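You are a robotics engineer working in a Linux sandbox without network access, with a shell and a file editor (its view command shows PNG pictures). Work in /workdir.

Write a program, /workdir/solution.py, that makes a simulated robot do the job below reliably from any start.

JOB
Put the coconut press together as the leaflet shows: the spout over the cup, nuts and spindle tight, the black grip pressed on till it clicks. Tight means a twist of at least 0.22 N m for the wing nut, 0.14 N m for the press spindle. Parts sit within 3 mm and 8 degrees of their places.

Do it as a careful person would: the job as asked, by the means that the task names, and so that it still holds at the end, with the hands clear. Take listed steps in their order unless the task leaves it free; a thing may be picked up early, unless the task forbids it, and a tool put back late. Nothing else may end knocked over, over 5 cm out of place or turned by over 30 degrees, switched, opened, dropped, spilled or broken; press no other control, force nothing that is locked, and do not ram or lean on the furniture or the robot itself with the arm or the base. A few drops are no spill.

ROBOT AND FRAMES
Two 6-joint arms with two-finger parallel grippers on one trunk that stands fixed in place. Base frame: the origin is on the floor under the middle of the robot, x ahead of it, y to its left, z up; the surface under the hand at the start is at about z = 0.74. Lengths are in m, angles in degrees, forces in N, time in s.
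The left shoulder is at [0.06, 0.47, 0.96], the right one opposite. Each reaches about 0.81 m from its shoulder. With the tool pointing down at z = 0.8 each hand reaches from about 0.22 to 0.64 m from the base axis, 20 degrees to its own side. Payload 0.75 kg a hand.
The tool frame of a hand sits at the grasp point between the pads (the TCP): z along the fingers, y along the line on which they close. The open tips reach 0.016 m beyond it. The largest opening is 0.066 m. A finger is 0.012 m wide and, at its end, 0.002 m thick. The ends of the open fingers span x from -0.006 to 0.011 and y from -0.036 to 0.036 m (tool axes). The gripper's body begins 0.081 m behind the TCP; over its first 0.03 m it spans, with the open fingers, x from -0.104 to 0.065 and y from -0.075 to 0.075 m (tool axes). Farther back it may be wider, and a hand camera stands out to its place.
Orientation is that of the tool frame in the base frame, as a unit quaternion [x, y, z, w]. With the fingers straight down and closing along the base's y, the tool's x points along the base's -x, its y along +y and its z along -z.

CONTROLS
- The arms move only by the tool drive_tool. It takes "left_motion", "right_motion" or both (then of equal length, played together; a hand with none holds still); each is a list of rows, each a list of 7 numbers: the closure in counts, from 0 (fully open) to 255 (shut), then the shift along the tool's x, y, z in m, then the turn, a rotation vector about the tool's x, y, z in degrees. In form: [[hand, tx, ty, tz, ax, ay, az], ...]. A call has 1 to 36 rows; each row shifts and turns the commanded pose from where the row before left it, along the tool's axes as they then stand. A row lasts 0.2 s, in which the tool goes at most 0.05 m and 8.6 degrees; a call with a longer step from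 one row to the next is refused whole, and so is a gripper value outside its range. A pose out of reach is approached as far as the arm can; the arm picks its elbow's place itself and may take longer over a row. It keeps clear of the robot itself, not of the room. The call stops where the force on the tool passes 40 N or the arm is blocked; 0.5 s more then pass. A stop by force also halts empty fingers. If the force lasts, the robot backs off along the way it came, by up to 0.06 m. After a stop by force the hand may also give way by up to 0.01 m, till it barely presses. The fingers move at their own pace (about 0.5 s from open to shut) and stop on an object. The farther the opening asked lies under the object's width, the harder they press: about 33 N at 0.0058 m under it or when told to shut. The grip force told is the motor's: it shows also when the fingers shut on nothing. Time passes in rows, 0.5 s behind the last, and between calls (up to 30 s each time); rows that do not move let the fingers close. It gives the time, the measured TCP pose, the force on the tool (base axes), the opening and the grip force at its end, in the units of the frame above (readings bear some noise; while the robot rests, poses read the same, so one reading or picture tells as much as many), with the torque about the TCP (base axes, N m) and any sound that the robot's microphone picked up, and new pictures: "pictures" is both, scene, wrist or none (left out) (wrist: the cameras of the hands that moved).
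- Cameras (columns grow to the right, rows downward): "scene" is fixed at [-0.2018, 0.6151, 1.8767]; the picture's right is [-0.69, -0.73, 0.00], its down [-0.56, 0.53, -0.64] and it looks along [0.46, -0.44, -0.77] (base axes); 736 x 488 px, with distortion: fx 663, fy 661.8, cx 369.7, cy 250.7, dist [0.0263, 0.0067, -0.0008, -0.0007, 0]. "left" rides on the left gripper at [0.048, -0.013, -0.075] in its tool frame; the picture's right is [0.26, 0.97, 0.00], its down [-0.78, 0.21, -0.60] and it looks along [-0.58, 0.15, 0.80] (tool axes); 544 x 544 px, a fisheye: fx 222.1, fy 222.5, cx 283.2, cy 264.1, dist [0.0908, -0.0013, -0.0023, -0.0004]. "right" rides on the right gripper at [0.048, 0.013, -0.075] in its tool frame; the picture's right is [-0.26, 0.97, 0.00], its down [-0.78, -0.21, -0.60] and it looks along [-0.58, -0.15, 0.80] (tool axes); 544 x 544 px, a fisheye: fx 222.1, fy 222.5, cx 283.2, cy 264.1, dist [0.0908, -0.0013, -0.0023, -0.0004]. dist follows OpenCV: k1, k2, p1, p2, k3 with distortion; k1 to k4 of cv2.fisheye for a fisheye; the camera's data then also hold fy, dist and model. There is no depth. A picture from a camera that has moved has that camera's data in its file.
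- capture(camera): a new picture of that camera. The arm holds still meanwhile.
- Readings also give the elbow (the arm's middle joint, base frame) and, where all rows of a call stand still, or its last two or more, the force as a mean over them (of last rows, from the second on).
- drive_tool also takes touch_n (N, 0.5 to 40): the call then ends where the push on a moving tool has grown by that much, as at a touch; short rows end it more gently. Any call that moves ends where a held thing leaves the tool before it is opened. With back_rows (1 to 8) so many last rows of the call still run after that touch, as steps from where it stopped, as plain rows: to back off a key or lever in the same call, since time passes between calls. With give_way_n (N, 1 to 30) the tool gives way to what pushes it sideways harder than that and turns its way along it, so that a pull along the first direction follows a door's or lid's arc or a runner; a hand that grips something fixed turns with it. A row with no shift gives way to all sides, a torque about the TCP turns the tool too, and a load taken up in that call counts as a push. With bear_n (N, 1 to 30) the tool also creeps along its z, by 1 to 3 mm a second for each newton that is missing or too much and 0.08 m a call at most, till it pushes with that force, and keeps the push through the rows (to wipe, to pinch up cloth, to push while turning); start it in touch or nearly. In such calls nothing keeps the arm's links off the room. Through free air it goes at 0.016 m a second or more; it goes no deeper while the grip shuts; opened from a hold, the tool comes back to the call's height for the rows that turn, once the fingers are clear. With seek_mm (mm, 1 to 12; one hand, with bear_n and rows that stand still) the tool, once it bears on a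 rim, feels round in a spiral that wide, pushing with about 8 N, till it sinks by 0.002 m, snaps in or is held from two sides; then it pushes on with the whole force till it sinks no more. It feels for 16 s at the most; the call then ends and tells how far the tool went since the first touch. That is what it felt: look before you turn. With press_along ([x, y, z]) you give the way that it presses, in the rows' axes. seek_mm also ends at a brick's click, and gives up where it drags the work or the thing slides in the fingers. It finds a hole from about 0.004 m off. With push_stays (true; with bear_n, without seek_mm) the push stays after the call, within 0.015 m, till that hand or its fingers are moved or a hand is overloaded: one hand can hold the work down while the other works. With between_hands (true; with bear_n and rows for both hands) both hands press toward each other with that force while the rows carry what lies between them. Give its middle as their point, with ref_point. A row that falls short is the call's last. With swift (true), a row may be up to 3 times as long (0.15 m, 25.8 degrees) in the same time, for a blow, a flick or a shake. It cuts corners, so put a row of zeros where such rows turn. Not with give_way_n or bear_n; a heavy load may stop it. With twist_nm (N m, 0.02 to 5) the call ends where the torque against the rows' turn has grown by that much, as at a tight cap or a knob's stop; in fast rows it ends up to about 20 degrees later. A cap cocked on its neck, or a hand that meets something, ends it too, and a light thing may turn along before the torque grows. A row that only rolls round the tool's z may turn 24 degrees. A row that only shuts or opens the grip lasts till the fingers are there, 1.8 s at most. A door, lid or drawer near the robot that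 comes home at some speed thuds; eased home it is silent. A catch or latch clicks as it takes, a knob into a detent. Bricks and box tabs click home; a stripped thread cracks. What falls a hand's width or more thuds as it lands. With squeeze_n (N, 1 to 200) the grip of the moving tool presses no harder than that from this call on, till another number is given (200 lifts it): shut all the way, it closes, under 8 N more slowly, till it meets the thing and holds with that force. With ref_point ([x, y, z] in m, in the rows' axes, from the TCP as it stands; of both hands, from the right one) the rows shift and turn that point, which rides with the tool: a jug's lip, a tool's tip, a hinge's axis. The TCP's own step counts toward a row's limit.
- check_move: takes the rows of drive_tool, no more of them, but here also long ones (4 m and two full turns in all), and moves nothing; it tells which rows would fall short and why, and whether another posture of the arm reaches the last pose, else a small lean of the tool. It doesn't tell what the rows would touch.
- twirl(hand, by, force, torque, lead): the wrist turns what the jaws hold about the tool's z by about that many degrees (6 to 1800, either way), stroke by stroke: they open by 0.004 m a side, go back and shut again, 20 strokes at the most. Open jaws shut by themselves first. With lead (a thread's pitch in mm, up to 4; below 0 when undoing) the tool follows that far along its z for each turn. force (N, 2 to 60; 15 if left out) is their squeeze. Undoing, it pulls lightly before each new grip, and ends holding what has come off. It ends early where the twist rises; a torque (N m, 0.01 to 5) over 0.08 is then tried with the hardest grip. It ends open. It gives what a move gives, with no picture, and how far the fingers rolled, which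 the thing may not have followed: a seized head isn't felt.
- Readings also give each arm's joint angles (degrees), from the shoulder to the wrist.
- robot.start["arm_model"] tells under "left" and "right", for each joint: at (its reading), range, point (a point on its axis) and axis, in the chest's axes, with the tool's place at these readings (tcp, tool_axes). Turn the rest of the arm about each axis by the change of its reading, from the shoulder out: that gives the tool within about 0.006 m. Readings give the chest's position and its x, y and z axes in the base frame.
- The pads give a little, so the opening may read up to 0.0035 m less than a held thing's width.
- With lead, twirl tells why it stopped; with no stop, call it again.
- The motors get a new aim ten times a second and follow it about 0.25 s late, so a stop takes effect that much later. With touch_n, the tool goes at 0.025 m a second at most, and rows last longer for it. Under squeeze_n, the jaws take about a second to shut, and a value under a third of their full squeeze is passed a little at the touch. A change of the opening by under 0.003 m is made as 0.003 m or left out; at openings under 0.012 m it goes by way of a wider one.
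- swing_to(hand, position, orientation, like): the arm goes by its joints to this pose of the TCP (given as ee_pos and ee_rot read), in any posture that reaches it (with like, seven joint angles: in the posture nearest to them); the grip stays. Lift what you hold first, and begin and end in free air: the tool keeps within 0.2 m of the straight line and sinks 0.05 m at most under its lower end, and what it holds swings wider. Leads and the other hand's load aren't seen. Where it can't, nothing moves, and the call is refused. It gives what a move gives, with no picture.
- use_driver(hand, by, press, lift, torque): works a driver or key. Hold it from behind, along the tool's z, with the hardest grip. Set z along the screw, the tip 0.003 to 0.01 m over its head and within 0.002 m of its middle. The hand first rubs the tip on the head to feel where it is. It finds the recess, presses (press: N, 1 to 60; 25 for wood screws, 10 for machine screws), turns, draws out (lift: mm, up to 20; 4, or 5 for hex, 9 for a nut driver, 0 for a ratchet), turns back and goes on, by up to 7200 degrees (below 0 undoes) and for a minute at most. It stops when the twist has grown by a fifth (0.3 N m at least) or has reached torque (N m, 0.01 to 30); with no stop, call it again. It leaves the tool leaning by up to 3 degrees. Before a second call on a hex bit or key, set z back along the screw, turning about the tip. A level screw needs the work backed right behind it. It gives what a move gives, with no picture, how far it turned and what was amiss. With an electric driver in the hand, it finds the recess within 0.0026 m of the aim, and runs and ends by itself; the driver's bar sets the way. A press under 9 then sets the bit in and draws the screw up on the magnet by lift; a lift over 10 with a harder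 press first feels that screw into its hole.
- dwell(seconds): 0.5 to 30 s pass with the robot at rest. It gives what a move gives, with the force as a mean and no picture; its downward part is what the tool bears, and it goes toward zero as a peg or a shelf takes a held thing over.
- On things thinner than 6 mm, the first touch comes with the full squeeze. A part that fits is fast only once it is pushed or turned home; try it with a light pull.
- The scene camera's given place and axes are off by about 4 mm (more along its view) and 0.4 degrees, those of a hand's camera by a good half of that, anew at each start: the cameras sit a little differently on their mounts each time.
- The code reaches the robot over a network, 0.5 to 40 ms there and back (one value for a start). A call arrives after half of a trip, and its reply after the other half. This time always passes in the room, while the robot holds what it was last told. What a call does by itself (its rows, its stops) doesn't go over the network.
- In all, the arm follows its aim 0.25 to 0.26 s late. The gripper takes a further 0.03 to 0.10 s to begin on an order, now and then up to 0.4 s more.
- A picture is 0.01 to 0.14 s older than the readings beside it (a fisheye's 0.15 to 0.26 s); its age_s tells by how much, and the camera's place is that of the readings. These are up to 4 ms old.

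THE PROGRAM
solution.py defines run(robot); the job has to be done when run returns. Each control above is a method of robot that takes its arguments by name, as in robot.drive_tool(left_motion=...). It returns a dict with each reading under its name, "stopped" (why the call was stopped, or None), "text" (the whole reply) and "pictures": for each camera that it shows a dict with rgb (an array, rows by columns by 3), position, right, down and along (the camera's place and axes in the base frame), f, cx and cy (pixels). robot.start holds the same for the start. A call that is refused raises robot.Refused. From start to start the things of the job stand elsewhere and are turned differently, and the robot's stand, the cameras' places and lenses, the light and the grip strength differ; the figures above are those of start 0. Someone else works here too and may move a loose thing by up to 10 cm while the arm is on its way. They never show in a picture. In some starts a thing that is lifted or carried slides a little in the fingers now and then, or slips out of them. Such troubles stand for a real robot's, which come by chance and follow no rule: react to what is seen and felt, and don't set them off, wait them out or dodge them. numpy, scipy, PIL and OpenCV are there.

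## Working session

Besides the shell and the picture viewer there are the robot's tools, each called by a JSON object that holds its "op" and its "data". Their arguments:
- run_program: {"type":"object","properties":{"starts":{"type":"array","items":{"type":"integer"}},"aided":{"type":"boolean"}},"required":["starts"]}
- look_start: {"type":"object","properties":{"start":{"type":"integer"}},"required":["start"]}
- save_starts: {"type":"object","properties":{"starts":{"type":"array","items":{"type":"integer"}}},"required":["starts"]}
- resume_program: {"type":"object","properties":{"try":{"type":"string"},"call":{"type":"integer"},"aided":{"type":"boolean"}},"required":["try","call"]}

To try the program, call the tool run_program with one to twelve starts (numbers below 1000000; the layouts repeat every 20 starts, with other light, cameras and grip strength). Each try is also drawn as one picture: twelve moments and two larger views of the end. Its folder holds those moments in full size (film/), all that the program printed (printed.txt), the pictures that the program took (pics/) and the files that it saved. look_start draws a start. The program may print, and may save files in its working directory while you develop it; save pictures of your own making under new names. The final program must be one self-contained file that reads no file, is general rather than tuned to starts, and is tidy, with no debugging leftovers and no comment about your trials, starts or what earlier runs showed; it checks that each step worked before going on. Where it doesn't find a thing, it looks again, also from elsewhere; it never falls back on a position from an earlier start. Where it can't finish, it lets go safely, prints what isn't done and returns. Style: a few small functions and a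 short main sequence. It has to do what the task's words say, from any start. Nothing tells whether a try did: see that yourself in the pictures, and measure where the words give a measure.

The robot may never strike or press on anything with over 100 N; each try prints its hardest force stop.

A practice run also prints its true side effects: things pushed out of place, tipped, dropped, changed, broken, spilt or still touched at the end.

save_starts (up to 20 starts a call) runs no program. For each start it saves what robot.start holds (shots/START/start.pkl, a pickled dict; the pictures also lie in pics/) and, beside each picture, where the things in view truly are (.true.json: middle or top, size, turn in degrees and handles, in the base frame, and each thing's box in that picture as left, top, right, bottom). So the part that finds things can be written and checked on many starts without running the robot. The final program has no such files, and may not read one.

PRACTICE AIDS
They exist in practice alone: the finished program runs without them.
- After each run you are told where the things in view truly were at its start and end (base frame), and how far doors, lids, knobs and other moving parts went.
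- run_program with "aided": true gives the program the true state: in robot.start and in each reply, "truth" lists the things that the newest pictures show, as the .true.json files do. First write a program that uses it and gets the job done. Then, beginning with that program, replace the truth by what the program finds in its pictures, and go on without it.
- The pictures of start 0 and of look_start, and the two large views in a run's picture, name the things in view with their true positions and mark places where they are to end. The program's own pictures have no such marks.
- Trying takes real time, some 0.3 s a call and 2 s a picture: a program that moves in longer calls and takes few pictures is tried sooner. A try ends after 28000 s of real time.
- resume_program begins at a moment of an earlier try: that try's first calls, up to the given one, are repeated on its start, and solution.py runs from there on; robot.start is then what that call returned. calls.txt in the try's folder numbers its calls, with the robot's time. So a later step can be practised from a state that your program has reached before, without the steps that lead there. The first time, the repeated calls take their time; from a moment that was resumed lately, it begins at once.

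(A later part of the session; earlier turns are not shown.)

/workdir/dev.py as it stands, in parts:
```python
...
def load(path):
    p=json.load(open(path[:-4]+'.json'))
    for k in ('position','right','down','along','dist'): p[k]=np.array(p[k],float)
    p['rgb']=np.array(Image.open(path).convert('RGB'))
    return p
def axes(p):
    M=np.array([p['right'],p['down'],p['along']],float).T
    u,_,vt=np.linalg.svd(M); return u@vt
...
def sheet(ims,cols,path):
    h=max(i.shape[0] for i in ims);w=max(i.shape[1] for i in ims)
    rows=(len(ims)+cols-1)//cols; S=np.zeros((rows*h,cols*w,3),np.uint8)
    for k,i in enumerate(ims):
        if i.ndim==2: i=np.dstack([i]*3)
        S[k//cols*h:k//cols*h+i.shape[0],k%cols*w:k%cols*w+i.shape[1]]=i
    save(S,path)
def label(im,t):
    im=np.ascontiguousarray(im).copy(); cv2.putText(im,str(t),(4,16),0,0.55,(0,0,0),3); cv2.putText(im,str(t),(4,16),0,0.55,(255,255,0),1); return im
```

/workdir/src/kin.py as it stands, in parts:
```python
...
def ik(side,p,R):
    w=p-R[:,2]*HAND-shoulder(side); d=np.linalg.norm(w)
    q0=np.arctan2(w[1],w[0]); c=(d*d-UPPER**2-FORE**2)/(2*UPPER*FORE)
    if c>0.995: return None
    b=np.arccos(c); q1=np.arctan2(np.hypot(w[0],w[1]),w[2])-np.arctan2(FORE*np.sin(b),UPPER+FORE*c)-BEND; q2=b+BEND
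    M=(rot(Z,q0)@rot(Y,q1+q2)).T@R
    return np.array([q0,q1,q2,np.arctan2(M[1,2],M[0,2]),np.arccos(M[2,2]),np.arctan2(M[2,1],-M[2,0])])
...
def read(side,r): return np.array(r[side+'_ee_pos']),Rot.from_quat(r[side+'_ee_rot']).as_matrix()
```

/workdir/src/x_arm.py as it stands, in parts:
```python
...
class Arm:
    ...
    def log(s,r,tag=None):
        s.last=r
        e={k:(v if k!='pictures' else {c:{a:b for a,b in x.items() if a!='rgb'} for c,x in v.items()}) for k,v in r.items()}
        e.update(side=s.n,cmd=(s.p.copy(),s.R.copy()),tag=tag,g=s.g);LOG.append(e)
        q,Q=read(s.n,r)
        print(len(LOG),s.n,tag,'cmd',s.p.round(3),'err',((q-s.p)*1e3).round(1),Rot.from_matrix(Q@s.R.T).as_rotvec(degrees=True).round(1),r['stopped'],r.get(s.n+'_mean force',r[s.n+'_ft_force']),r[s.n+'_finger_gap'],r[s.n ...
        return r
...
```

View /workdir/tmp/a.png

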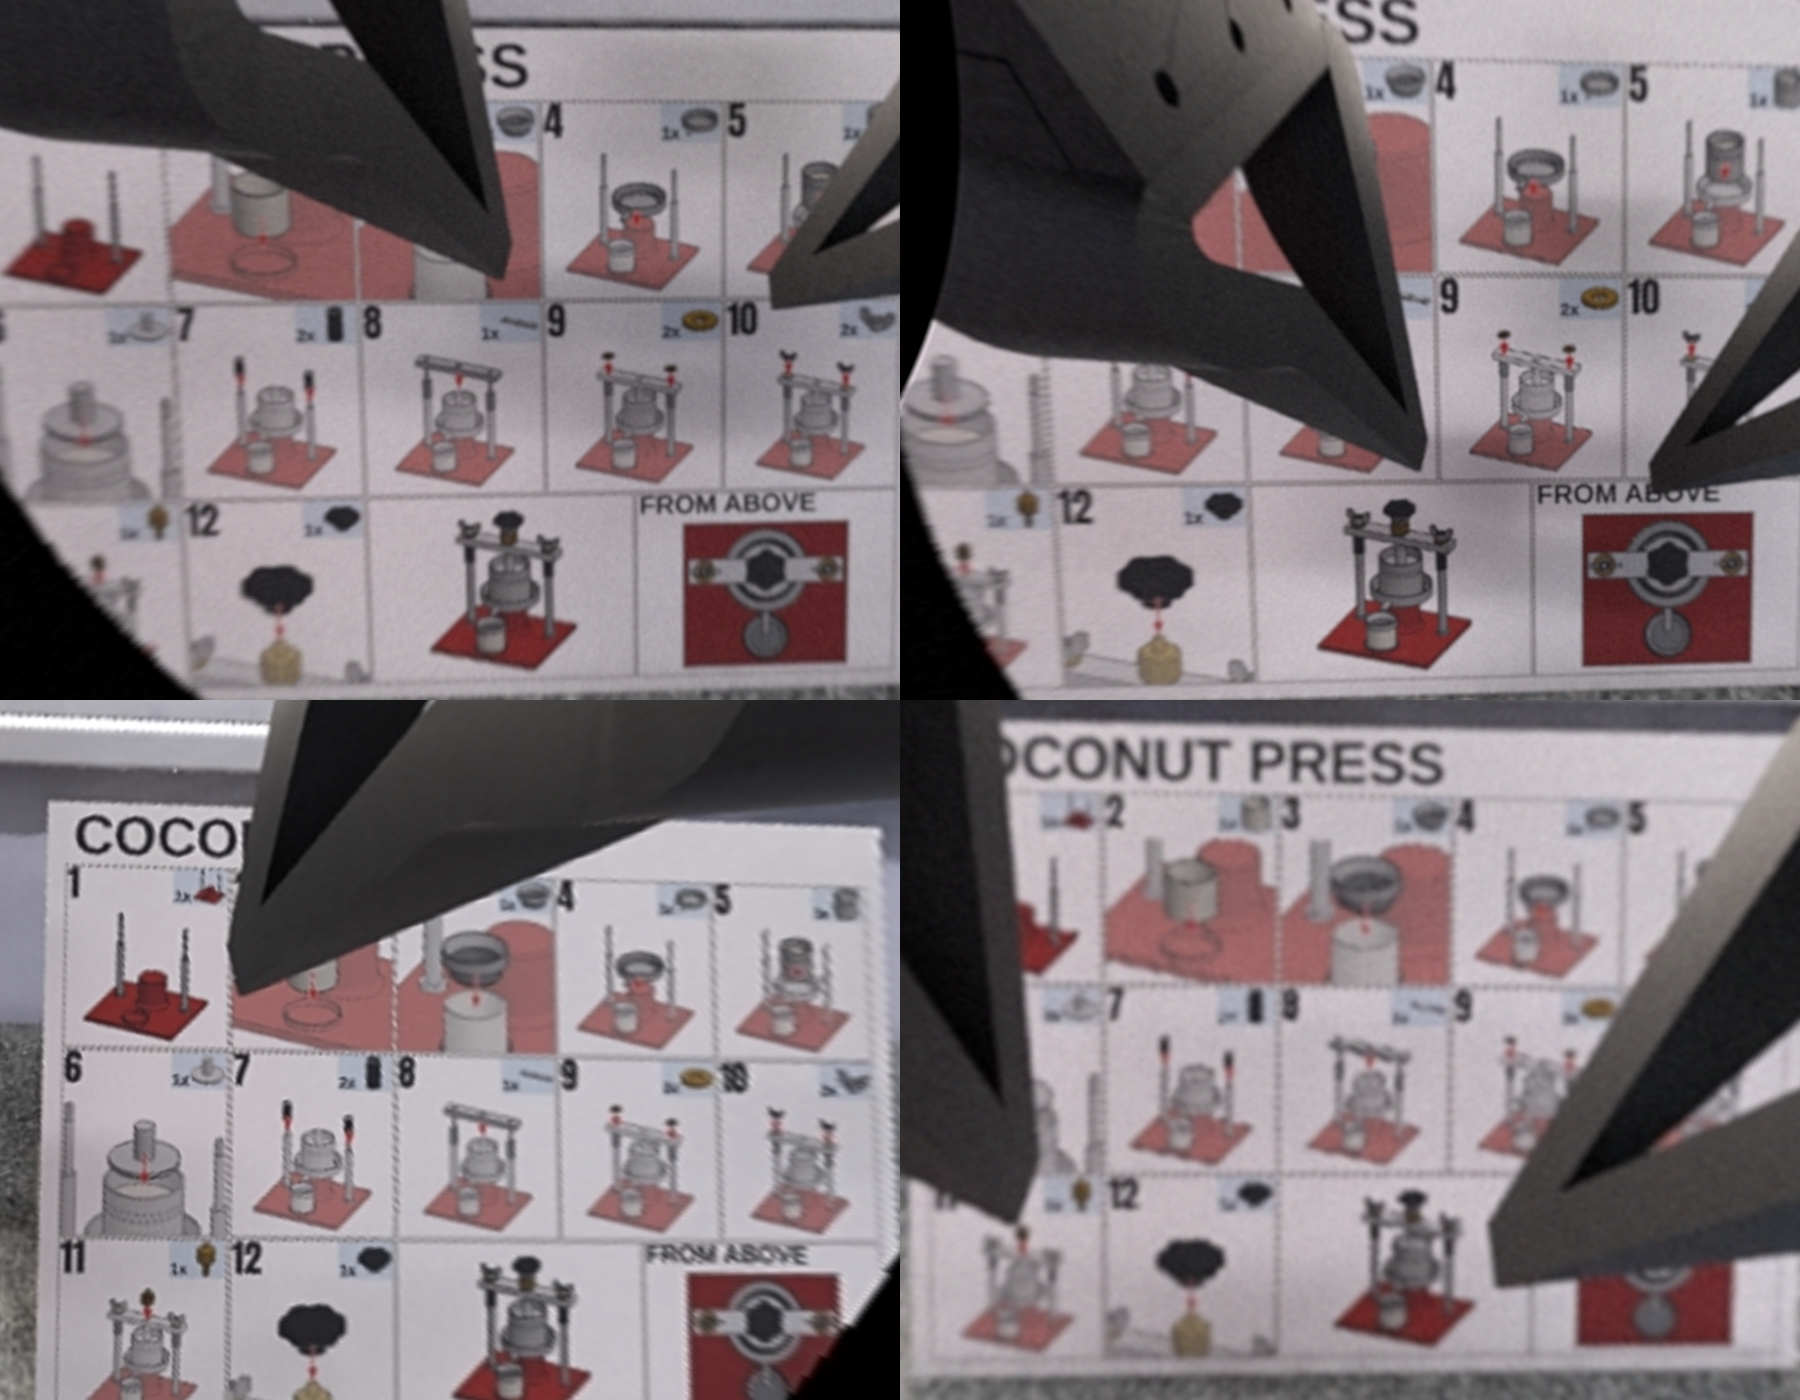

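View /workdir/tmp/b.png

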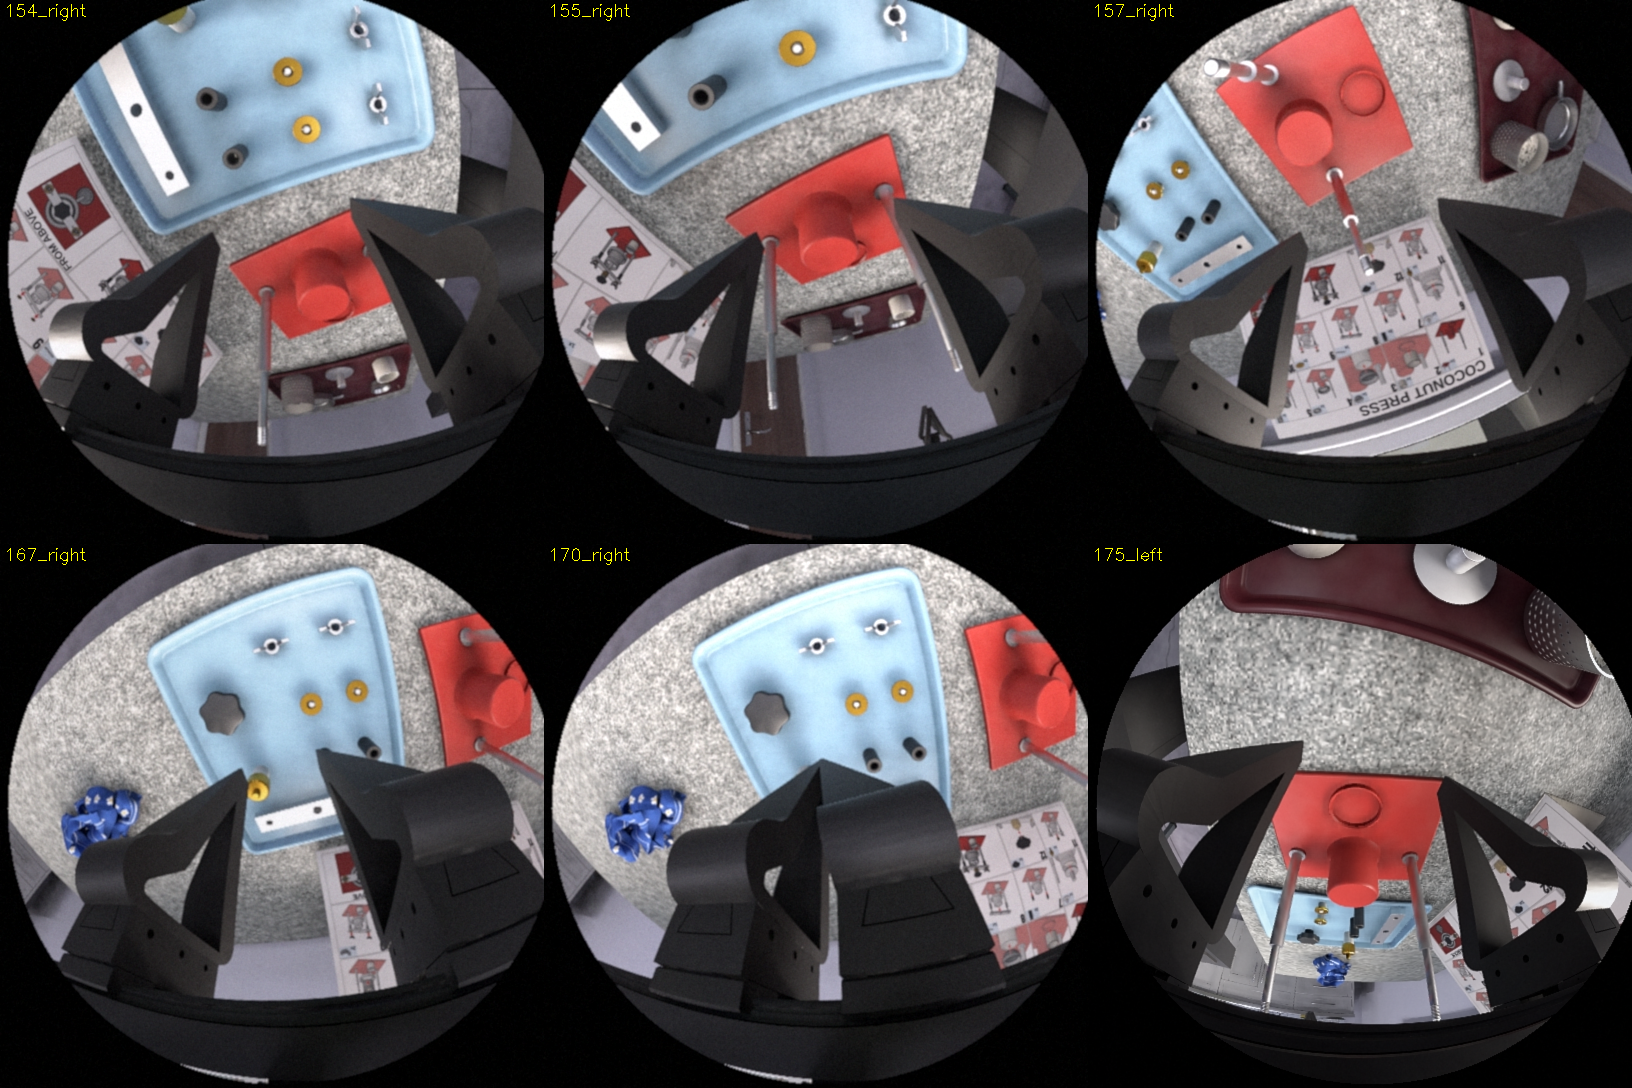

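```bash
cd /workdir
cat > src/vis.py <<'EOF'
import numpy as np, cv2
from scipy.spatial.transform import Rotation as Rot

X, Y, Z = np.eye(3)
TABLE = 0.74


def pose(p=(0, 0, 0), R=None):
    T = np.eye(4)
    T[:3, 3] = p
    if R is not None:
        T[:3, :3] = R
    return T


def turn(v):
    return Rot.from_rotvec(v).as_matrix()


def flat(x, y, z, yaw=0.0):
    return pose((x, y, z), turn(Z * yaw))


def apply(T, P):
    return np.asarray(P, float) @ T[:3, :3].T + T[:3, 3]


def nudge(T, d):
    """T shifted and turned by the six numbers d, in its own axes."""
    return T @ pose(d[:3], turn(d[3:6]))


def between(A, B):
    """The six numbers by which A has to be nudged to give B."""
    D = inv(A) @ B
    return np.r_[D[:3, 3], Rot.from_matrix(D[:3, :3]).as_rotvec()]


def yaw_of(T):
    return np.arctan2(T[1, 0] - T[0, 1], T[0, 0] + T[1, 1])


def unit(v):
    return v / (np.linalg.norm(v, axis=-1, keepdims=True) + 1e-12)


def spread(mm, deg):
    return np.r_[np.ones(3) * mm / 1000, np.radians(np.ones(3) * deg)]


inv = np.linalg.inv


class View:
    """One fisheye picture: its lens, its place as read, and its colour gradients."""

    def __init__(self, pic):
        self.pic = pic
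        u, _, vt = np.linalg.svd(np.array([pic["right"], pic["down"], pic["along"]]).T)
        self.read = pose(pic["position"], u @ vt)
        rgb = pic["rgb"].astype(np.float32)
        lum = rgb.mean(2)
        grey = (np.ptp(rgb, axis=2) < 0.3 * lum) & (lum > 70) & (rgb.max(2) < 245)
        white = np.median(rgb[grey] / lum[grey, None], 0) if grey.sum() > 500 else np.ones(3)
        self.rgb = rgb = (rgb / white).astype(np.float32)
        layers = np.dstack([rgb.mean(2), rgb[..., 0] - rgb[..., 1], rgb[..., 2] - rgb[..., 0]])
        self.layers = cv2.GaussianBlur(layers, (0, 0), 0.6)

    def pixels(self, Q):
        """Where points given in the camera's axes show."""
        pic, k = self.pic, self.pic["dist"]
        r = np.hypot(Q[..., 0], Q[..., 1]) + 1e-12
        a = np.arctan2(r, Q[..., 2])
        s = a * np.polyval([k[3], k[2], k[1], k[0], 1], a * a) / r
        return np.stack([pic["f"] * Q[..., 0] * s + pic["cx"], pic["fy"] * Q[..., 1] * s + pic["cy"]], -1)

    def inside(self, uv, margin=4):
        h, w = self.rgb.shape[:2]
        u, v = uv[..., 0], uv[..., 1]
        return ((np.hypot(u - self.pic["cx"], v - self.pic["cy"]) < 272 - margin)
                & (u > margin) & (v > margin) & (u < w - margin) & (v < min(h, 440) - margin))

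    def at(self, image, uv):
        shape = uv.shape[:-1]
        flat_uv = uv.reshape(-1, 2).astype(np.float32)
        count = len(flat_uv)
        grid = np.resize(flat_uv, (count // 1000 + 1, 1000, 2))
        out = cv2.remap(image, grid, None, cv2.INTER_CUBIC, borderMode=cv2.BORDER_REPLICATE)
        return out.reshape((-1,) + image.shape[2:])[:count].reshape(shape + image.shape[2:])


# An edge's kind says what is greater on its inner side than on its outer side.
LIGHT, DARK, RED, UNRED, BLUE, UNBLUE, ANY = range(7)


class Shape:
    """A rigid thing as edges to look for and solids that hide what lies behind them."""

    def __init__(self, step=0.003):
        self.step, self.fixed, self.walls, self.tubes, self.bands, self.boxes = step, [], [], [], [], []

    def line(self, a, b, kind, weight=1.0, facing=None):
        """A straight edge; seen from above, its inner side is on the left of the way from a to b."""
        a, b = np.array(a, float), np.array(b, float)
        n = max(2, int(np.linalg.norm(b - a) / self.step))
        P = a + np.outer((np.arange(n) + 0.5) / n, b - a)
        self._add(P, np.tile(unit(b - a), (n, 1)), kind, weight, facing)
        return self

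    def circle(self, r, z, kind, weight=1.0, at=(0, 0), facing=None):
        n = max(16, int(2 * np.pi * r / self.step))
        a = (np.arange(n) + 0.5) * 2 * np.pi / n
        out = np.c_[np.cos(a), np.sin(a), 0 * a]
        self._add(out * r + [at[0], at[1], z], np.cross(Z, out), kind, weight, facing)
        return self

    def _add(self, P, T, kind, weight, facing):
        self.fixed.append((P, T, kind, weight, facing))

    def wall(self, r0, z0, r1, z1, kind, weight=1.0, at=(0, 0)):
        """The two outlines of an upright round wall."""
        self.walls.append((np.array([at[0], at[1], 0.0]), r0, z0, r1, z1, kind, weight))
        return self

    def lathe(self, profile, at=(0, 0)):
        self.bands += [(at[0], at[1], *a, *b) for a, b in zip(profile, profile[1:])]
        return self

    def box(self, low, high):
        self.boxes.append((np.array(low, float), np.array(high, float)))
        return self

    def edges(self, eye):
        """Points, tangents, kinds and weights of the edges, for a camera at eye."""
        out = []
        for P, T, kind, weight, facing in self.fixed:
            keep = np.ones(len(P), bool)
            if facing is not None:
                keep = np.sum(unit(eye - P) * np.cross(T, Z), 1) * facing > (0.05 if facing > 0 else -0.05)
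            out.append((P[keep], T[keep], kind, weight))
        for P, T, r, kind, weight in self.tubes:
            out.append((P + r * unit(np.cross(T, eye - P)), T, kind, weight))
        for c, r0, z0, r1, z1, kind, weight in self.walls:
            e, slope = eye - c, (r1 - r0) / (z1 - z0)
            cos = (r0 + slope * (e[2] - z0)) / (np.hypot(e[0], e[1]) + 1e-9)
            if abs(cos) > 0.8:
                continue
            n = max(2, int((z1 - z0) / self.step))
            for side in (1, -1):
                a = np.arctan2(e[1], e[0]) + side * np.arccos(cos)
                way = np.array([np.cos(a), np.sin(a), 0])
                low, high = c + way * r0 + Z * z0, c + way * r1 + Z * z1
                P = low + np.outer((np.arange(n) + 0.5) / n, high - low)
                out.append((P, np.tile(side * unit(high - low), (n, 1)), kind, weight))
        return (np.vstack([o[0] for o in out]), np.vstack([o[1] for o in out]),
                np.concatenate([np.full(len(o[0]), o[2]) for o in out]),
                np.concatenate([np.full(len(o[0]), float(o[3])) for o in out]))

    def hides(self, eye, P, slack=0.002):
        """Which of the points P are hidden from eye by this thing."""
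        D = P - eye
        last = 1 - slack / np.linalg.norm(D, axis=1)
        hidden = np.zeros(len(P), bool)
        with np.errstate(divide="ignore", invalid="ignore"):
            for low, high in self.boxes:
                a, b = (low - eye) / D, (high - eye) / D
                enter, leave = np.minimum(a, b).max(1), np.maximum(a, b).min(1)
                hidden |= (enter < leave) & (enter < last) & (leave > 0)
            for x, y, r0, z0, r1, z1 in self.bands:
                e = eye - [x, y, 0]
                if z0 == z1:
                    t = (z0 - e[2]) / D[:, 2]
                    r = np.hypot(e[0] + t * D[:, 0], e[1] + t * D[:, 1])
                    hidden |= (t > 0) & (t < last) & (r >= min(r0, r1)) & (r < max(r0, r1) - 1e-5)
                    continue
                slope = (r1 - r0) / (z1 - z0)
                r = r0 - 2e-5 + slope * (e[2] - z0)
                a = D[:, 0] ** 2 + D[:, 1] ** 2 - (slope * D[:, 2]) ** 2
                b = D[:, :2] @ e[:2] - r * slope * D[:, 2]
                root = np.sqrt(b * b - a * (e[:2] @ e[:2] - r * r))
                for t in ((-b - root) / a, (-b + root) / a):
                    z = e[2] + t * D[:, 2]
                    hidden |= (t > 0) & (t < last) & (z > min(z0, z1)) & (z < max(z0, z1))
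        return hidden


def visible_edges(view, shape, T, others=()):
    """The edges of a thing at T (camera's axes) that show, given the other things and their poses."""
    eye = inv(T)[:3, 3]
    P, tangent, kind, weight = shape.edges(eye)
    Q = apply(T, P)
    keep = view.inside(view.pixels(Q)) & ~shape.hides(eye, P)
    for other, place in others:
        back = inv(place)
        keep &= ~other.hides(back[:3, 3], apply(back, Q))
    return P[keep], tangent[keep], kind[keep], weight[keep]


def edge_lines(view, T, P, tangent):
    """Pixels, outward normals and lengths in pixels for each metre of edge points."""
    uv = view.pixels(apply(T, P))
    way = (view.pixels(apply(T, P + 1e-5 * tangent)) - uv) / 1e-5
    length = np.linalg.norm(way, axis=-1)
    return uv, np.stack([-way[..., 1], way[..., 0]], -1) / length[..., None], length


def contrast(view, uv, normal, kind):
    """How strongly the picture shows an edge of this kind at uv, relative to the light there."""
    a, b = view.at(view.layers, uv - 0.6 * normal), view.at(view.layers, uv + 0.6 * normal)
    d = a - b
    choices = [d[..., 0], -d[..., 0], d[..., 1], -d[..., 1], d[..., 2], -d[..., 2],
               np.sqrt(d[..., 0] ** 2 + 0.3 * d[..., 1] ** 2 + 0.3 * d[..., 2] ** 2)]
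    return np.choose(np.broadcast_to(kind, d.shape[:-1]), choices), (a[..., 0] + b[..., 0]) / 2


def edge_candidates(view, uv, normal, kind, reach):
    """For each edge point the offsets along its normal at which the picture has such an edge, and their worth."""
    offsets = np.arange(-reach - 1, reach + 1.01, 0.5)
    along = np.c_[normal[:, 1], -normal[:, 0]]
    grid = uv[:, None, None] + offsets[:, None, None] * normal[:, None, None] + np.array([-1, 0, 1])[:, None] * along[:, None, None]
    c, lum = contrast(view, grid, normal[:, None, None], kind[:, None, None])
    c, lum = c.mean(2), lum.mean(2)
    left, mid, right = c[:, :-2], c[:, 1:-1], c[:, 2:]
    peak = (mid > left) & (mid >= right) & (mid > 1.5)
    strength = np.where(peak, mid / (lum[:, 1:-1] + 40), 0)
    place = offsets[1:-1] + 0.25 * (left - right) / np.minimum(left - 2 * mid + right, -1e-6)
    best = np.argsort(-strength, 1)[:, :max(2, int(reach / 2.5))]
    strength = np.take_along_axis(strength, best, 1)
    return np.where(strength > 0, np.take_along_axis(place, best, 1), 1e3), strength ** 2 / (strength ** 2 + 0.05 ** 2)


class Fit:
    """The pose of a thing in the camera's axes, fitted to its edges near a guess."""

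    def __init__(self, view, shape, guess, sigma, others=(), riders=(), reach=None):
        self.T, cov = guess, np.diag(sigma ** 2) if np.ndim(sigma) == 1 else sigma
        root = np.linalg.cholesky(cov + 1e-16 * np.eye(6))
        self.score, self.count, self.cov, self.info = 0.0, 0, cov, np.zeros((6, 6))
        for stage in range(3):
            blockers = list(others) + [(s, self.T @ place) for s, place in riders]
            P, tangent, kind, weight = visible_edges(view, shape, self.T, blockers)
            if len(P) < 6:
                return
            uv, normal, length = edge_lines(view, self.T, P, tangent)
            weight = weight * np.minimum(1, length * shape.step / 3)
            J = np.stack([np.sum((view.pixels(apply(nudge(self.T, d), P)) - uv) * normal, 1) / 1e-5
                          for d in 1e-5 * np.eye(6)], 1)
            A = J @ root
            now = np.linalg.solve(root, between(guess, self.T))
            wide = np.clip(2.5 * np.percentile(np.linalg.norm(A, axis=1), 80), 3, 45)
            span = (reach or wide) if stage == 0 else min(wide, 7 - 2 * stage)
            offset, worth = edge_candidates(view, uv, normal, kind, np.ceil(span))
            starts = self._starts(A, offset, worth, weight) if stage == 0 else np.zeros((1, 6))
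            widths = [w for w in (8, 5, 3, 2, 1.5, 1, 0.8, 0.7, 0.7) if w <= max(1, span / 3)]
            step, match, hold = self._settle(A, offset, worth, weight, now, starts, widths)
            self.T = nudge(self.T, root @ step)
        self.count, self.score = weight.sum(), np.sum(weight * match) / weight.sum()
        self.info = J.T @ (hold[:, None] * J)
        self.cov = root @ inv(np.eye(6) + root.T @ self.info @ root) @ root.T
        self.marks = P, tangent, uv, normal, match, offset, hold

    @staticmethod
    def _starts(A, offset, worth, weight):
        """The most promising of many poses spread as widely as the guess is unsure."""
        tries = np.random.default_rng(0).normal(size=(3000, 6))
        tries[0] = 0
        some = slice(None, None, len(A) // 150 + 1)
        width = np.clip(0.3 * np.median(np.linalg.norm(A, axis=1)), 0.8, 4)
        miss = (offset[some] - (tries @ A[some].T)[..., None]).astype(np.float32)
        score = (worth[some] * np.exp(-0.5 * (miss / width) ** 2)).max(2) @ weight[some]
        return tries[np.argsort(-score)[:24]]

    @staticmethod
    def _settle(A, offset, worth, weight, now, steps, widths):
        trust = weight * min(1.0, 60 / weight.sum()) / 0.5 ** 2
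        for width in widths:
            miss = offset - (steps @ A.T)[..., None]
            pull = worth / (1 + (miss / (1.5 * width)) ** 2) ** 2
            pick = pull.argmax(2)[..., None]
            match = np.take_along_axis(pull, pick, 2)[..., 0]
            aim = np.take_along_axis(np.broadcast_to(offset, miss.shape), pick, 2)[..., 0]
            hold = match * trust / max(1, width) ** 2
            H = np.einsum("kn,ni,nj->kij", hold, A, A, optimize=True) + np.eye(6)
            steps = np.linalg.solve(H, ((hold * aim) @ A - now)[..., None])[..., 0]
        best = np.argmax(match @ trust * 0.25 - 0.5 * np.sum((now + steps) ** 2, 1))
        return steps[best], match[best], hold[best]
EOF
cat >> dev.py <<'EOF'
import sys; sys.path.insert(0,'/workdir/src')
def overlay(view,items,box=None,scale=3,pad=12,others=()):
    """items: (shape,T_cam) ; draws visible edges"""
    import vis
    pts=[]
    for sh,T in items:
        P,t,k,w=vis.visible_edges(view,sh,T,list(others)+[(s,U) for s,U in items if s is not sh]); pts.append(view.pixels(vis.apply(T,P)))
    allp=np.vstack(pts)
    if box is None:
        lo=np.maximum(allp.min(0)-pad,0).astype(int); hi=np.minimum(allp.max(0)+pad,543).astype(int); box=(*lo,*hi)
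    x0,y0,x1,y1=box
    if scale>50: scale=scale/max(x1-x0,y1-y0)
    M=np.array([[scale,0,-x0*scale],[0,scale,-y0*scale]],float)
    im=cv2.warpAffine(view.pic['rgb'],M,(int((x1-x0)*scale),int((y1-y0)*scale)),flags=cv2.INTER_CUBIC)
    for p,c in zip(pts,[(0,255,0),(255,0,255),(0,255,255),(255,255,0)]*5):
        for q in p: cv2.circle(im,tuple(((q-[x0,y0])*scale*16).round().astype(int)),16,c,-1,cv2.LINE_AA,4)
    return im
EOF
cat > src/m0.py <<'EOF'
from vis import *
FP=dict(h=0.008,py=0.03,px=0.08,pr=0.028,pz=0.064,ry=-0.052,rr=0.027,rz=0.012,fr=0.011,fz=0.012,lr=0.007,lz=0.13,ur=0.0045,tr=0.005,tz=0.204,bev=0.0005)
def frame(q,full=True):
    s=Shape(0.003); b=q['bev']
    c=np.array([[-1,-1],[1,-1],[1,1],[-1,1],[-1,-1]])
    for a,e in zip(c,c[1:]):
        s.line([*(a*[0.1-b,0.09-b]),q['h']],[*(e*[0.1-b,0.09-b]),q['h']],RED,facing=-1)
        s.line([*(a*[0.1-b,0.09-b]),0],[*(e*[0.1-b,0.09-b]),0],RED,facing=1)
    s.box([-0.099,-0.089,0],[0.099,0.089,q['h']])
    at=(0,q['py'])
    s.lathe([(0,q['pz']),(q['pr'],q['pz']),(q['pr'],0)],at)
    if not full: return s
    s.circle(q['pr'],q['pz'],LIGHT,at=at)
    for x in (-q['px'],q['px']):
        at=(x,q['py'])
        s.circle(q['fr'],q['fz'],UNRED,at=at,facing=-1)
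        s.circle(q['lr'],q['lz'],LIGHT,at=at).circle(q['tr'],q['tz'],ANY,at=at)
        s.wall(q['lr'],q['fz'],q['lr'],q['lz'],ANY,at=at).wall(q['ur'],q['lz'],q['ur'],q['tz'],ANY,at=at)
        s.lathe([(0,q['tz']),(q['ur'],q['tz']),(q['ur'],q['lz']),(q['lr'],q['lz']),(q['lr'],0)],at)
    s.circle(q['rr'],q['rz'],ANY,at=(0,q['ry']))
    return s
EOF
python3 -c "
from dev import *
from vis import *
from m0 import *
import time
d='runs/003_start0/pics/'
W=flat(0.437,-0.037,TABLE,np.radians(-169)); ims=[]
for f in ['134_right','136_right','139_right','155_right','157_right','175_left']:
    v=View(load(d+f+'.png')); t=time.time()
    G=inv(v.read)@W
    # prior: camera unsure by 6 mm, 3 deg about its own place
    def cov_at(G,sig):
        A=np.stack([between(G,pose(d[:3],turn(d[3:]))@G)/1e-6 for d in 1e-6*np.eye(6)],1); return A@np.diag(sig**2)@A.T
    F=Fit(v,frame(FP,False),G,cov_at(G,spread(8,3)))
    print(f,time.time()-t,F.score,F.count,(between(v.read,W@inv(F.T))/spread(1,1)).round(1))
    ims.append(overlay(v,[(frame(FP),F.T)],scale=560))
sheet(ims,3,'tmp/a.png')
"
```

```text
134_right 0.17790722846984863 0.7616448383632137 164.8625994600672 [-0.9  7.   4.5  1.5 -2.1 -1.1]
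136_right 0.0962059497833252 0.8310283749362245 155.14110679484844 [-6.3 -4.9 -3.5  1.5  0.8  1.1]
139_right 0.12996888160705566 0.8603665502376974 181.085793666695 [ 5.4 -6.5 -2.7 -1.3  1.2  1.6]
155_right 0.10493898391723633 0.7211583025373318 168.26112736861853 [-7.8 -4.5 -6.3  0.9  1.5  2. ]
157_right 0.10919547080993652 0.8447989314822273 194.90904892254724 [-2.4  4.1  4.8  1.3 -2.1 -0.9]
175_left 0.08718228340148926 0.6099914629905107 157.39930772282523 [-7.4 -5.7  4.9 -2.8  1.1  0.5]
```

View /workdir/tmp/a.png

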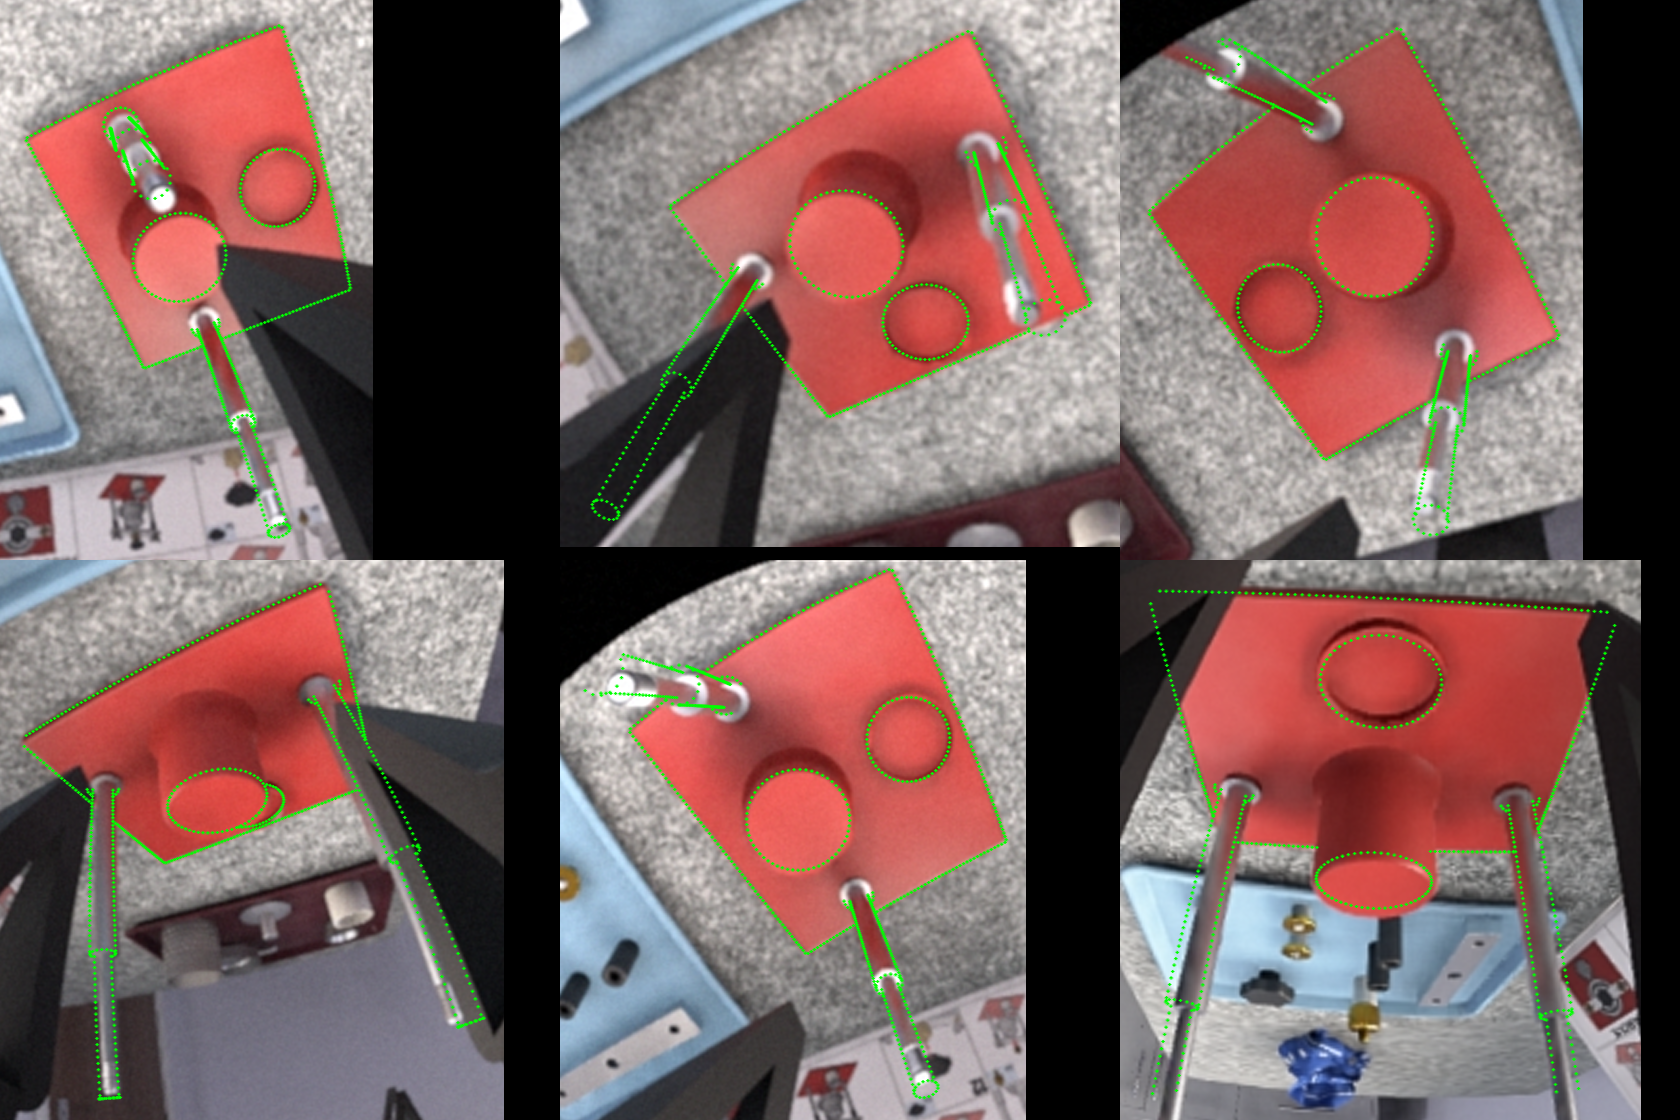

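```bash
cd /workdir; cat >> dev.py <<'EOF'
def zoom(rgb,box,scale,gamma=1.0,grid=20):
    x0,y0,x1,y1=box
    M=np.array([[scale,0,-x0*scale],[0,scale,-y0*scale]],float)
    im=cv2.warpAffine(rgb,M,(int((x1-x0)*scale),int((y1-y0)*scale)),flags=cv2.INTER_CUBIC)
    im=(255*(im/255.)**gamma).astype(np.uint8)
    if grid:
        for x in range(-(-x0//grid)*grid,x1,grid):
            cv2.putText(im,str(x),(int((x-x0)*scale)-10,10),0,0.35,(255,255,0),1)
            for y in range(-(-y0//grid)*grid,y1,grid): cv2.circle(im,(int((x-x0)*scale),int((y-y0)*scale)),1,(255,255,0),-1)
        for y in range(-(-y0//grid)*grid,y1,grid): cv2.putText(im,str(y),(0,int((y-y0)*scale)+4),0,0.35,(255,255,0),1)
    return im
EOF
python3 -c "
from dev import *
d='runs/003_start0/pics/'
sheet([zoom(load(d+f+'.png')['rgb'],(30,180,544,460),2.8,0.55) for f in ['164_right','168_right']],1,'tmp/a.png')
"
```

```text
(no output)
```

View /workdir/tmp/a.png

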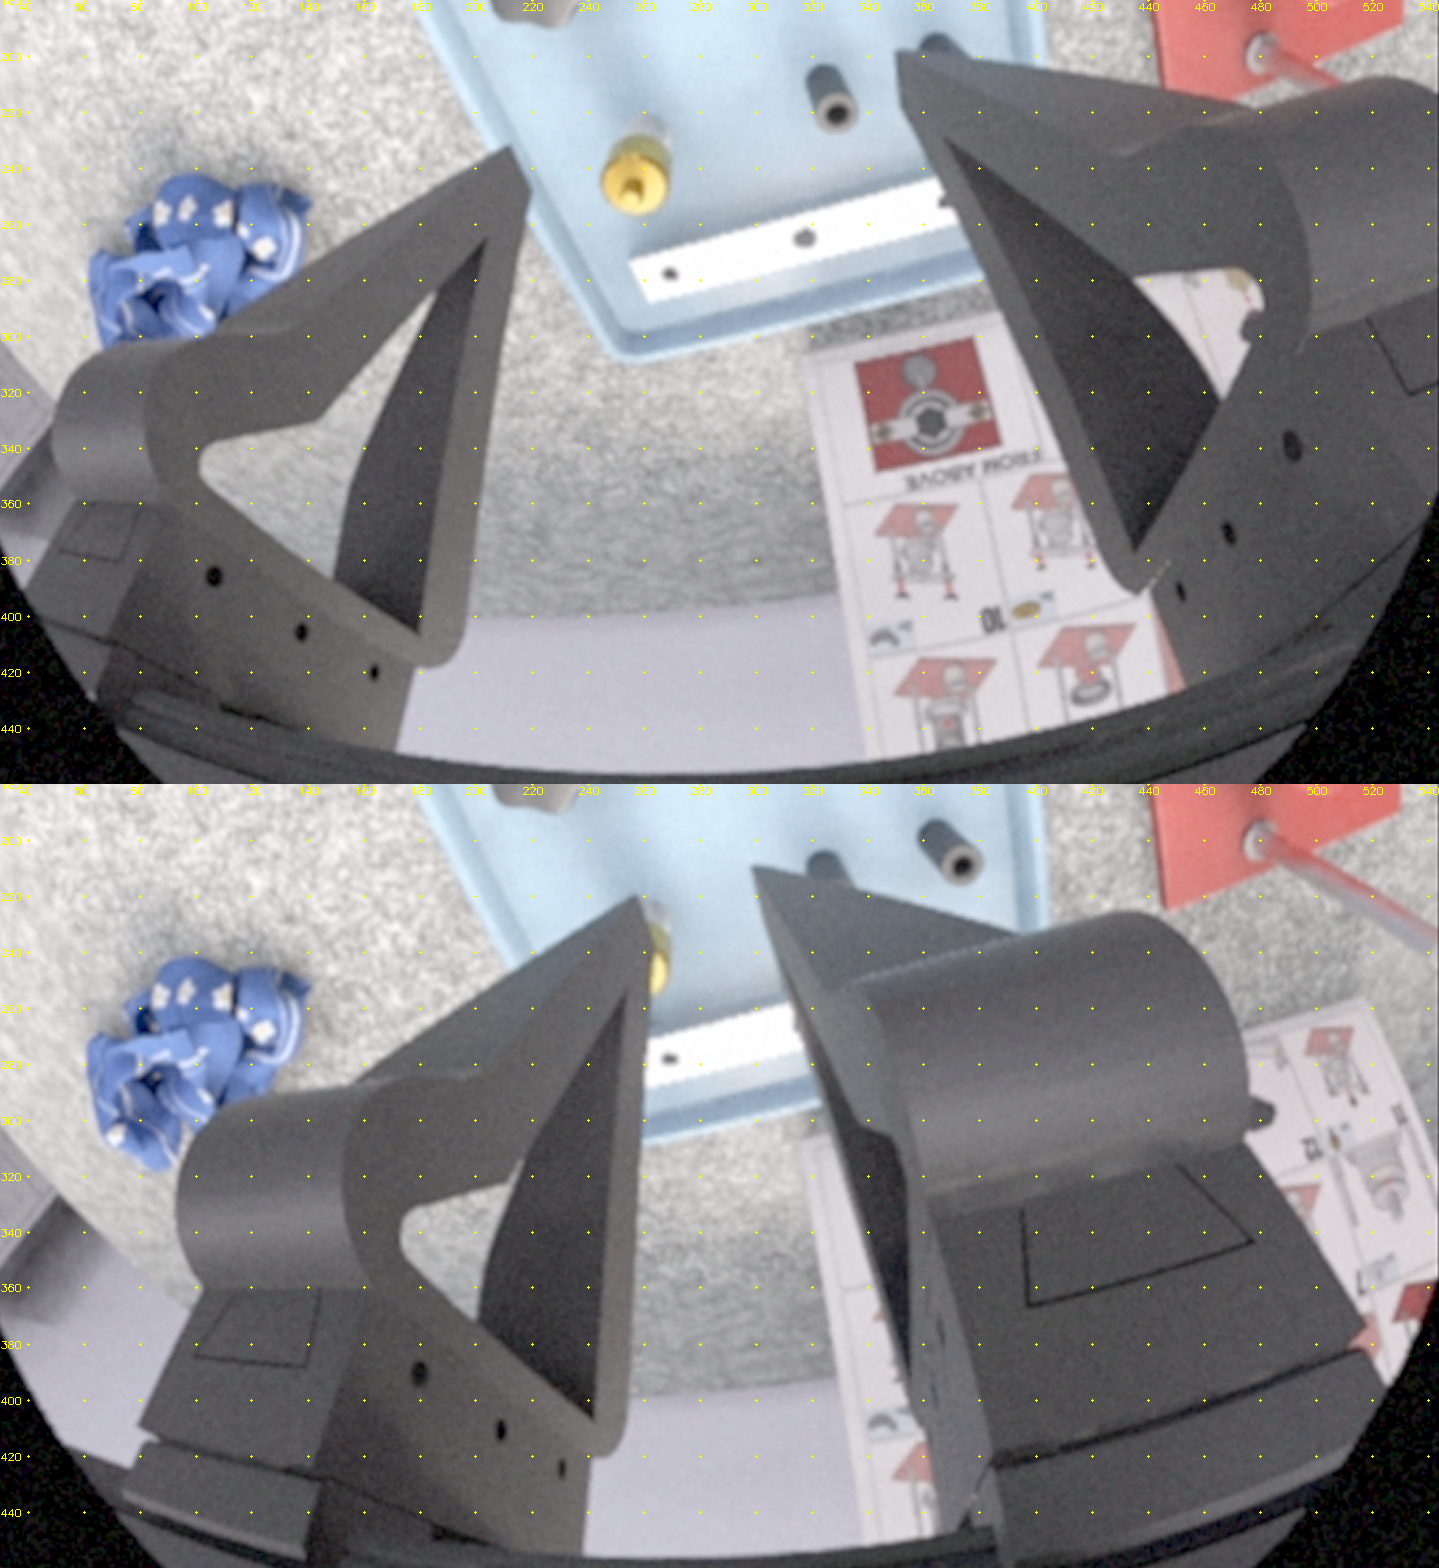

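```bash
cd /workdir; cat >> dev.py <<'EOF'
def mount0(side):
    import vis
    s=1 if side=='right' else -1
    M=np.array([[-0.2588*s,0.9659,0],[-0.7753,-0.2077*s,-0.5965],[-0.5762,-0.1544*s,0.8026]]).T
    u,_,vt=np.linalg.svd(M); return vis.pose([0.048,0.013*s,-0.075],u@vt)
def pairs(run):
    import glob
    L=pickle.load(open(f'/workdir/runs/{run}/log.pkl','rb'))
    fs=sorted(glob.glob(f'/workdir/runs/{run}/pics/*.png'))[3:]; out={}
    for e in L:
        for c in e['pictures']:
            pos=e['pictures'][c]['position']
            for f in fs:
                if f.endswith(c+'.png') and np.allclose(json.load(open(f[:-4]+'.json'))['position'],pos,atol=1e-6): out[f.split('/')[-1][:-4]]=e; fs.remove(f); break
    return out
def bundle(make,q,free,obs,iters=6,verbose=True,priors=None):
    """obs: list of dict(view,T,cov,others,args). Adjusts shape parameters and poses."""
    import vis
    q=dict(q)
    for it in range(iters):
        H=np.eye(len(free))/0.002**2;g=np.zeros(len(free));sc=[]
        for o in obs:
            args=o.get('args',()); sh=make(q,*args); v=o['view']; o.setdefault('G',o['T'])
            F=vis.Fit(v,sh,o['T'],o['cov'],o.get('others',()),reach=o.get('reach',4)); o['T']=T=F.T; o['fit']=F; sc.append(F.score)
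            if F.count==0: continue
            P,tan,uv,n,match,off,hold=F.marks; eye=vis.inv(T)[:3,3]
            uv=v.pixels(vis.apply(T,P)); miss=off-np.sum((uv-F.marks[2])*n,1)[:,None]; r=np.take_along_axis(miss,np.abs(miss).argmin(1)[:,None],1)[:,0]; r[np.abs(r)>3]=0
            P0=sh.edges(eye)[0]; from scipy.spatial import cKDTree
            idx=cKDTree(P0).query(P)[1]; Jq=[]
            for k in free:
                q2=dict(q);q2[k]+=1e-6;P1=make(q2,*args).edges(eye)[0]
                if len(P1)!=len(P0): q2[k]-=2e-6;P1=make(q2,*args).edges(eye)[0]; P1=2*P0-P1
                Jq.append(np.sum((v.pixels(vis.apply(T,P+(P1-P0)[idx]))-uv)*n,1)/1e-6)
            Jq=np.array(Jq).T
            Jp=np.stack([np.sum((v.pixels(vis.apply(vis.nudge(T,d),P))-uv)*n,1)/1e-6 for d in 1e-6*np.eye(6)],1)
            C=o['cov'] if np.ndim(o['cov'])==2 else np.diag(o['cov']**2)
            A=Jp.T@(hold[:,None]*Jp)+np.linalg.inv(C+1e-16*np.eye(6));B=Jp.T@(hold[:,None]*Jq);K=np.linalg.solve(A,B).T
            H+=Jq.T@(hold[:,None]*Jq)-K@B; g+=Jq.T@(hold*r)-K@(Jp.T@(hold*r))
        d=np.linalg.solve(H,g)*1.3
        for k,x in zip(free,d): q[k]+=x
    if verbose: print('score',np.round(np.mean(sc),3),{k:'%.2f~%.2f'%(q[k]*1e3,s*1e3) for k,s in zip(free,np.sqrt(np.diag(np.linalg.inv(H))))})
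    return q
def cov_at(G,sig):
    import vis
    A=np.stack([vis.between(G,vis.pose(d[:3],vis.turn(d[3:]))@G)/1e-6 for d in 1e-6*np.eye(6)],1); return A@np.diag(sig**2)@A.T
EOF
python3 -c "
from dev import *
from vis import *
from kin import read
from scipy.optimize import least_squares
np.set_printoptions(suppress=True,precision=4,linewidth=200)
E=pairs('003_start0'); d='runs/003_start0/pics/'
for side in ['right','left']:
    D=[between(mount0(side),inv(pose(*read(side,e)))@View(load(d+k+'.png')).read) for k,e in E.items() if side in k]
    print(side,np.mean(D,0)/spread(1,1),np.std(D,0)/spread(1,1))
    M=nudge(mount0(side),np.mean(D,0));print(M[:3])
v=View(load(d+'164_right.png'))
O={'A':[(-.0659,512,146),(.0659,897,49),(-.0189,638,111),(.0189,752,82)],'B':[(-.0659,531,190),(.0659,901,100),(-.0189,652,150)],
'D':[(-.0659,488,238),(.0659,945,136),(-.0189,624,208)],'E':[(-.0659,420,634),(.0659,1137,552),(-.0189,594,638)],
's1':[(-.0659,213,577),(.0659,1291,445),(-.0189,419,589)],'s2':[(-.0659,302,632),(.0659,1229,533),(-.0189,501,647)],'s3':[(-.0659,374,673),(.0659,1181,592),(-.0189,562,684)],
'C':[(-.0659,462,650),(.0659,1128,585),(-.0189,624,655)],'k1':[(-.0659,200,470),(.0659,1265,310),(-.0189,400,455)],'k2':[(-.0659,290,330),(.0659,1130,155),(-.0189,480,292)],'k3':[(-.0659,147,420),(.0659,1310,270),(-.0189,347,380)]}
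def res(x):
    M=pose([0,x[0],0])@mount0('right');r=[]
    for i,(k,o) in enumerate(O.items()):
        for g,a,b in o: r+=list(v.pixels(apply(inv(M),[x[1+3*i],g/2+np.sign(g)*x[2+3*i],x[3+3*i]]))-[30+a/2.8,180+b/2.8])
    return np.array(r)
s=least_squares(res,np.r_[0,np.tile([0,0,-0.01],len(O))]);print(s.x[0],np.abs(s.fun).max())
for i,k in enumerate(O): print(k,s.x[1+3*i:4+3*i]*1e3)
"
```

```text
right [ 0.4267  0.0113  0.1225 -0.0318  0.1084 -0.1051] [0.6061 0.6639 0.6701 0.0676 0.0464 0.0564]
[[-0.2563 -0.7754 -0.5771  0.0478]
 [ 0.9666 -0.2058 -0.1527  0.0134]
 [-0.0004 -0.597   0.8023 -0.0749]]
left [ 0.2364  0.8441 -0.0881 -0.025  -0.0971  0.1626] [0.1244 0.1117 0.1311 0.0351 0.0422 0.0378]
[[ 0.2556 -0.7757 -0.577   0.0475]
 [ 0.9668  0.2049  0.1528 -0.0126]
 [-0.0003 -0.5969  0.8023 -0.0756]]
0.00012021737644665811 14.736324204443633
A [ 8.3708  0.3898 19.0927]
B [ 0.0067  0.2075 18.38  ]
D [1.5019 2.6772 1.3966]
E [-16.524    7.2199 -53.0618]
s1 [ 13.0003   7.2279 -59.8689]
s2 [  1.0274   7.3537 -59.8097]
s3 [-10.3032   7.0631 -59.9007]
C [-28.9063   9.2994 -51.6031]
k1 [ 18.78     7.3067 -53.0264]
k2 [ 18.0877   7.6578 -34.4722]
k3 [ 24.7494   7.2246 -53.5843]
```

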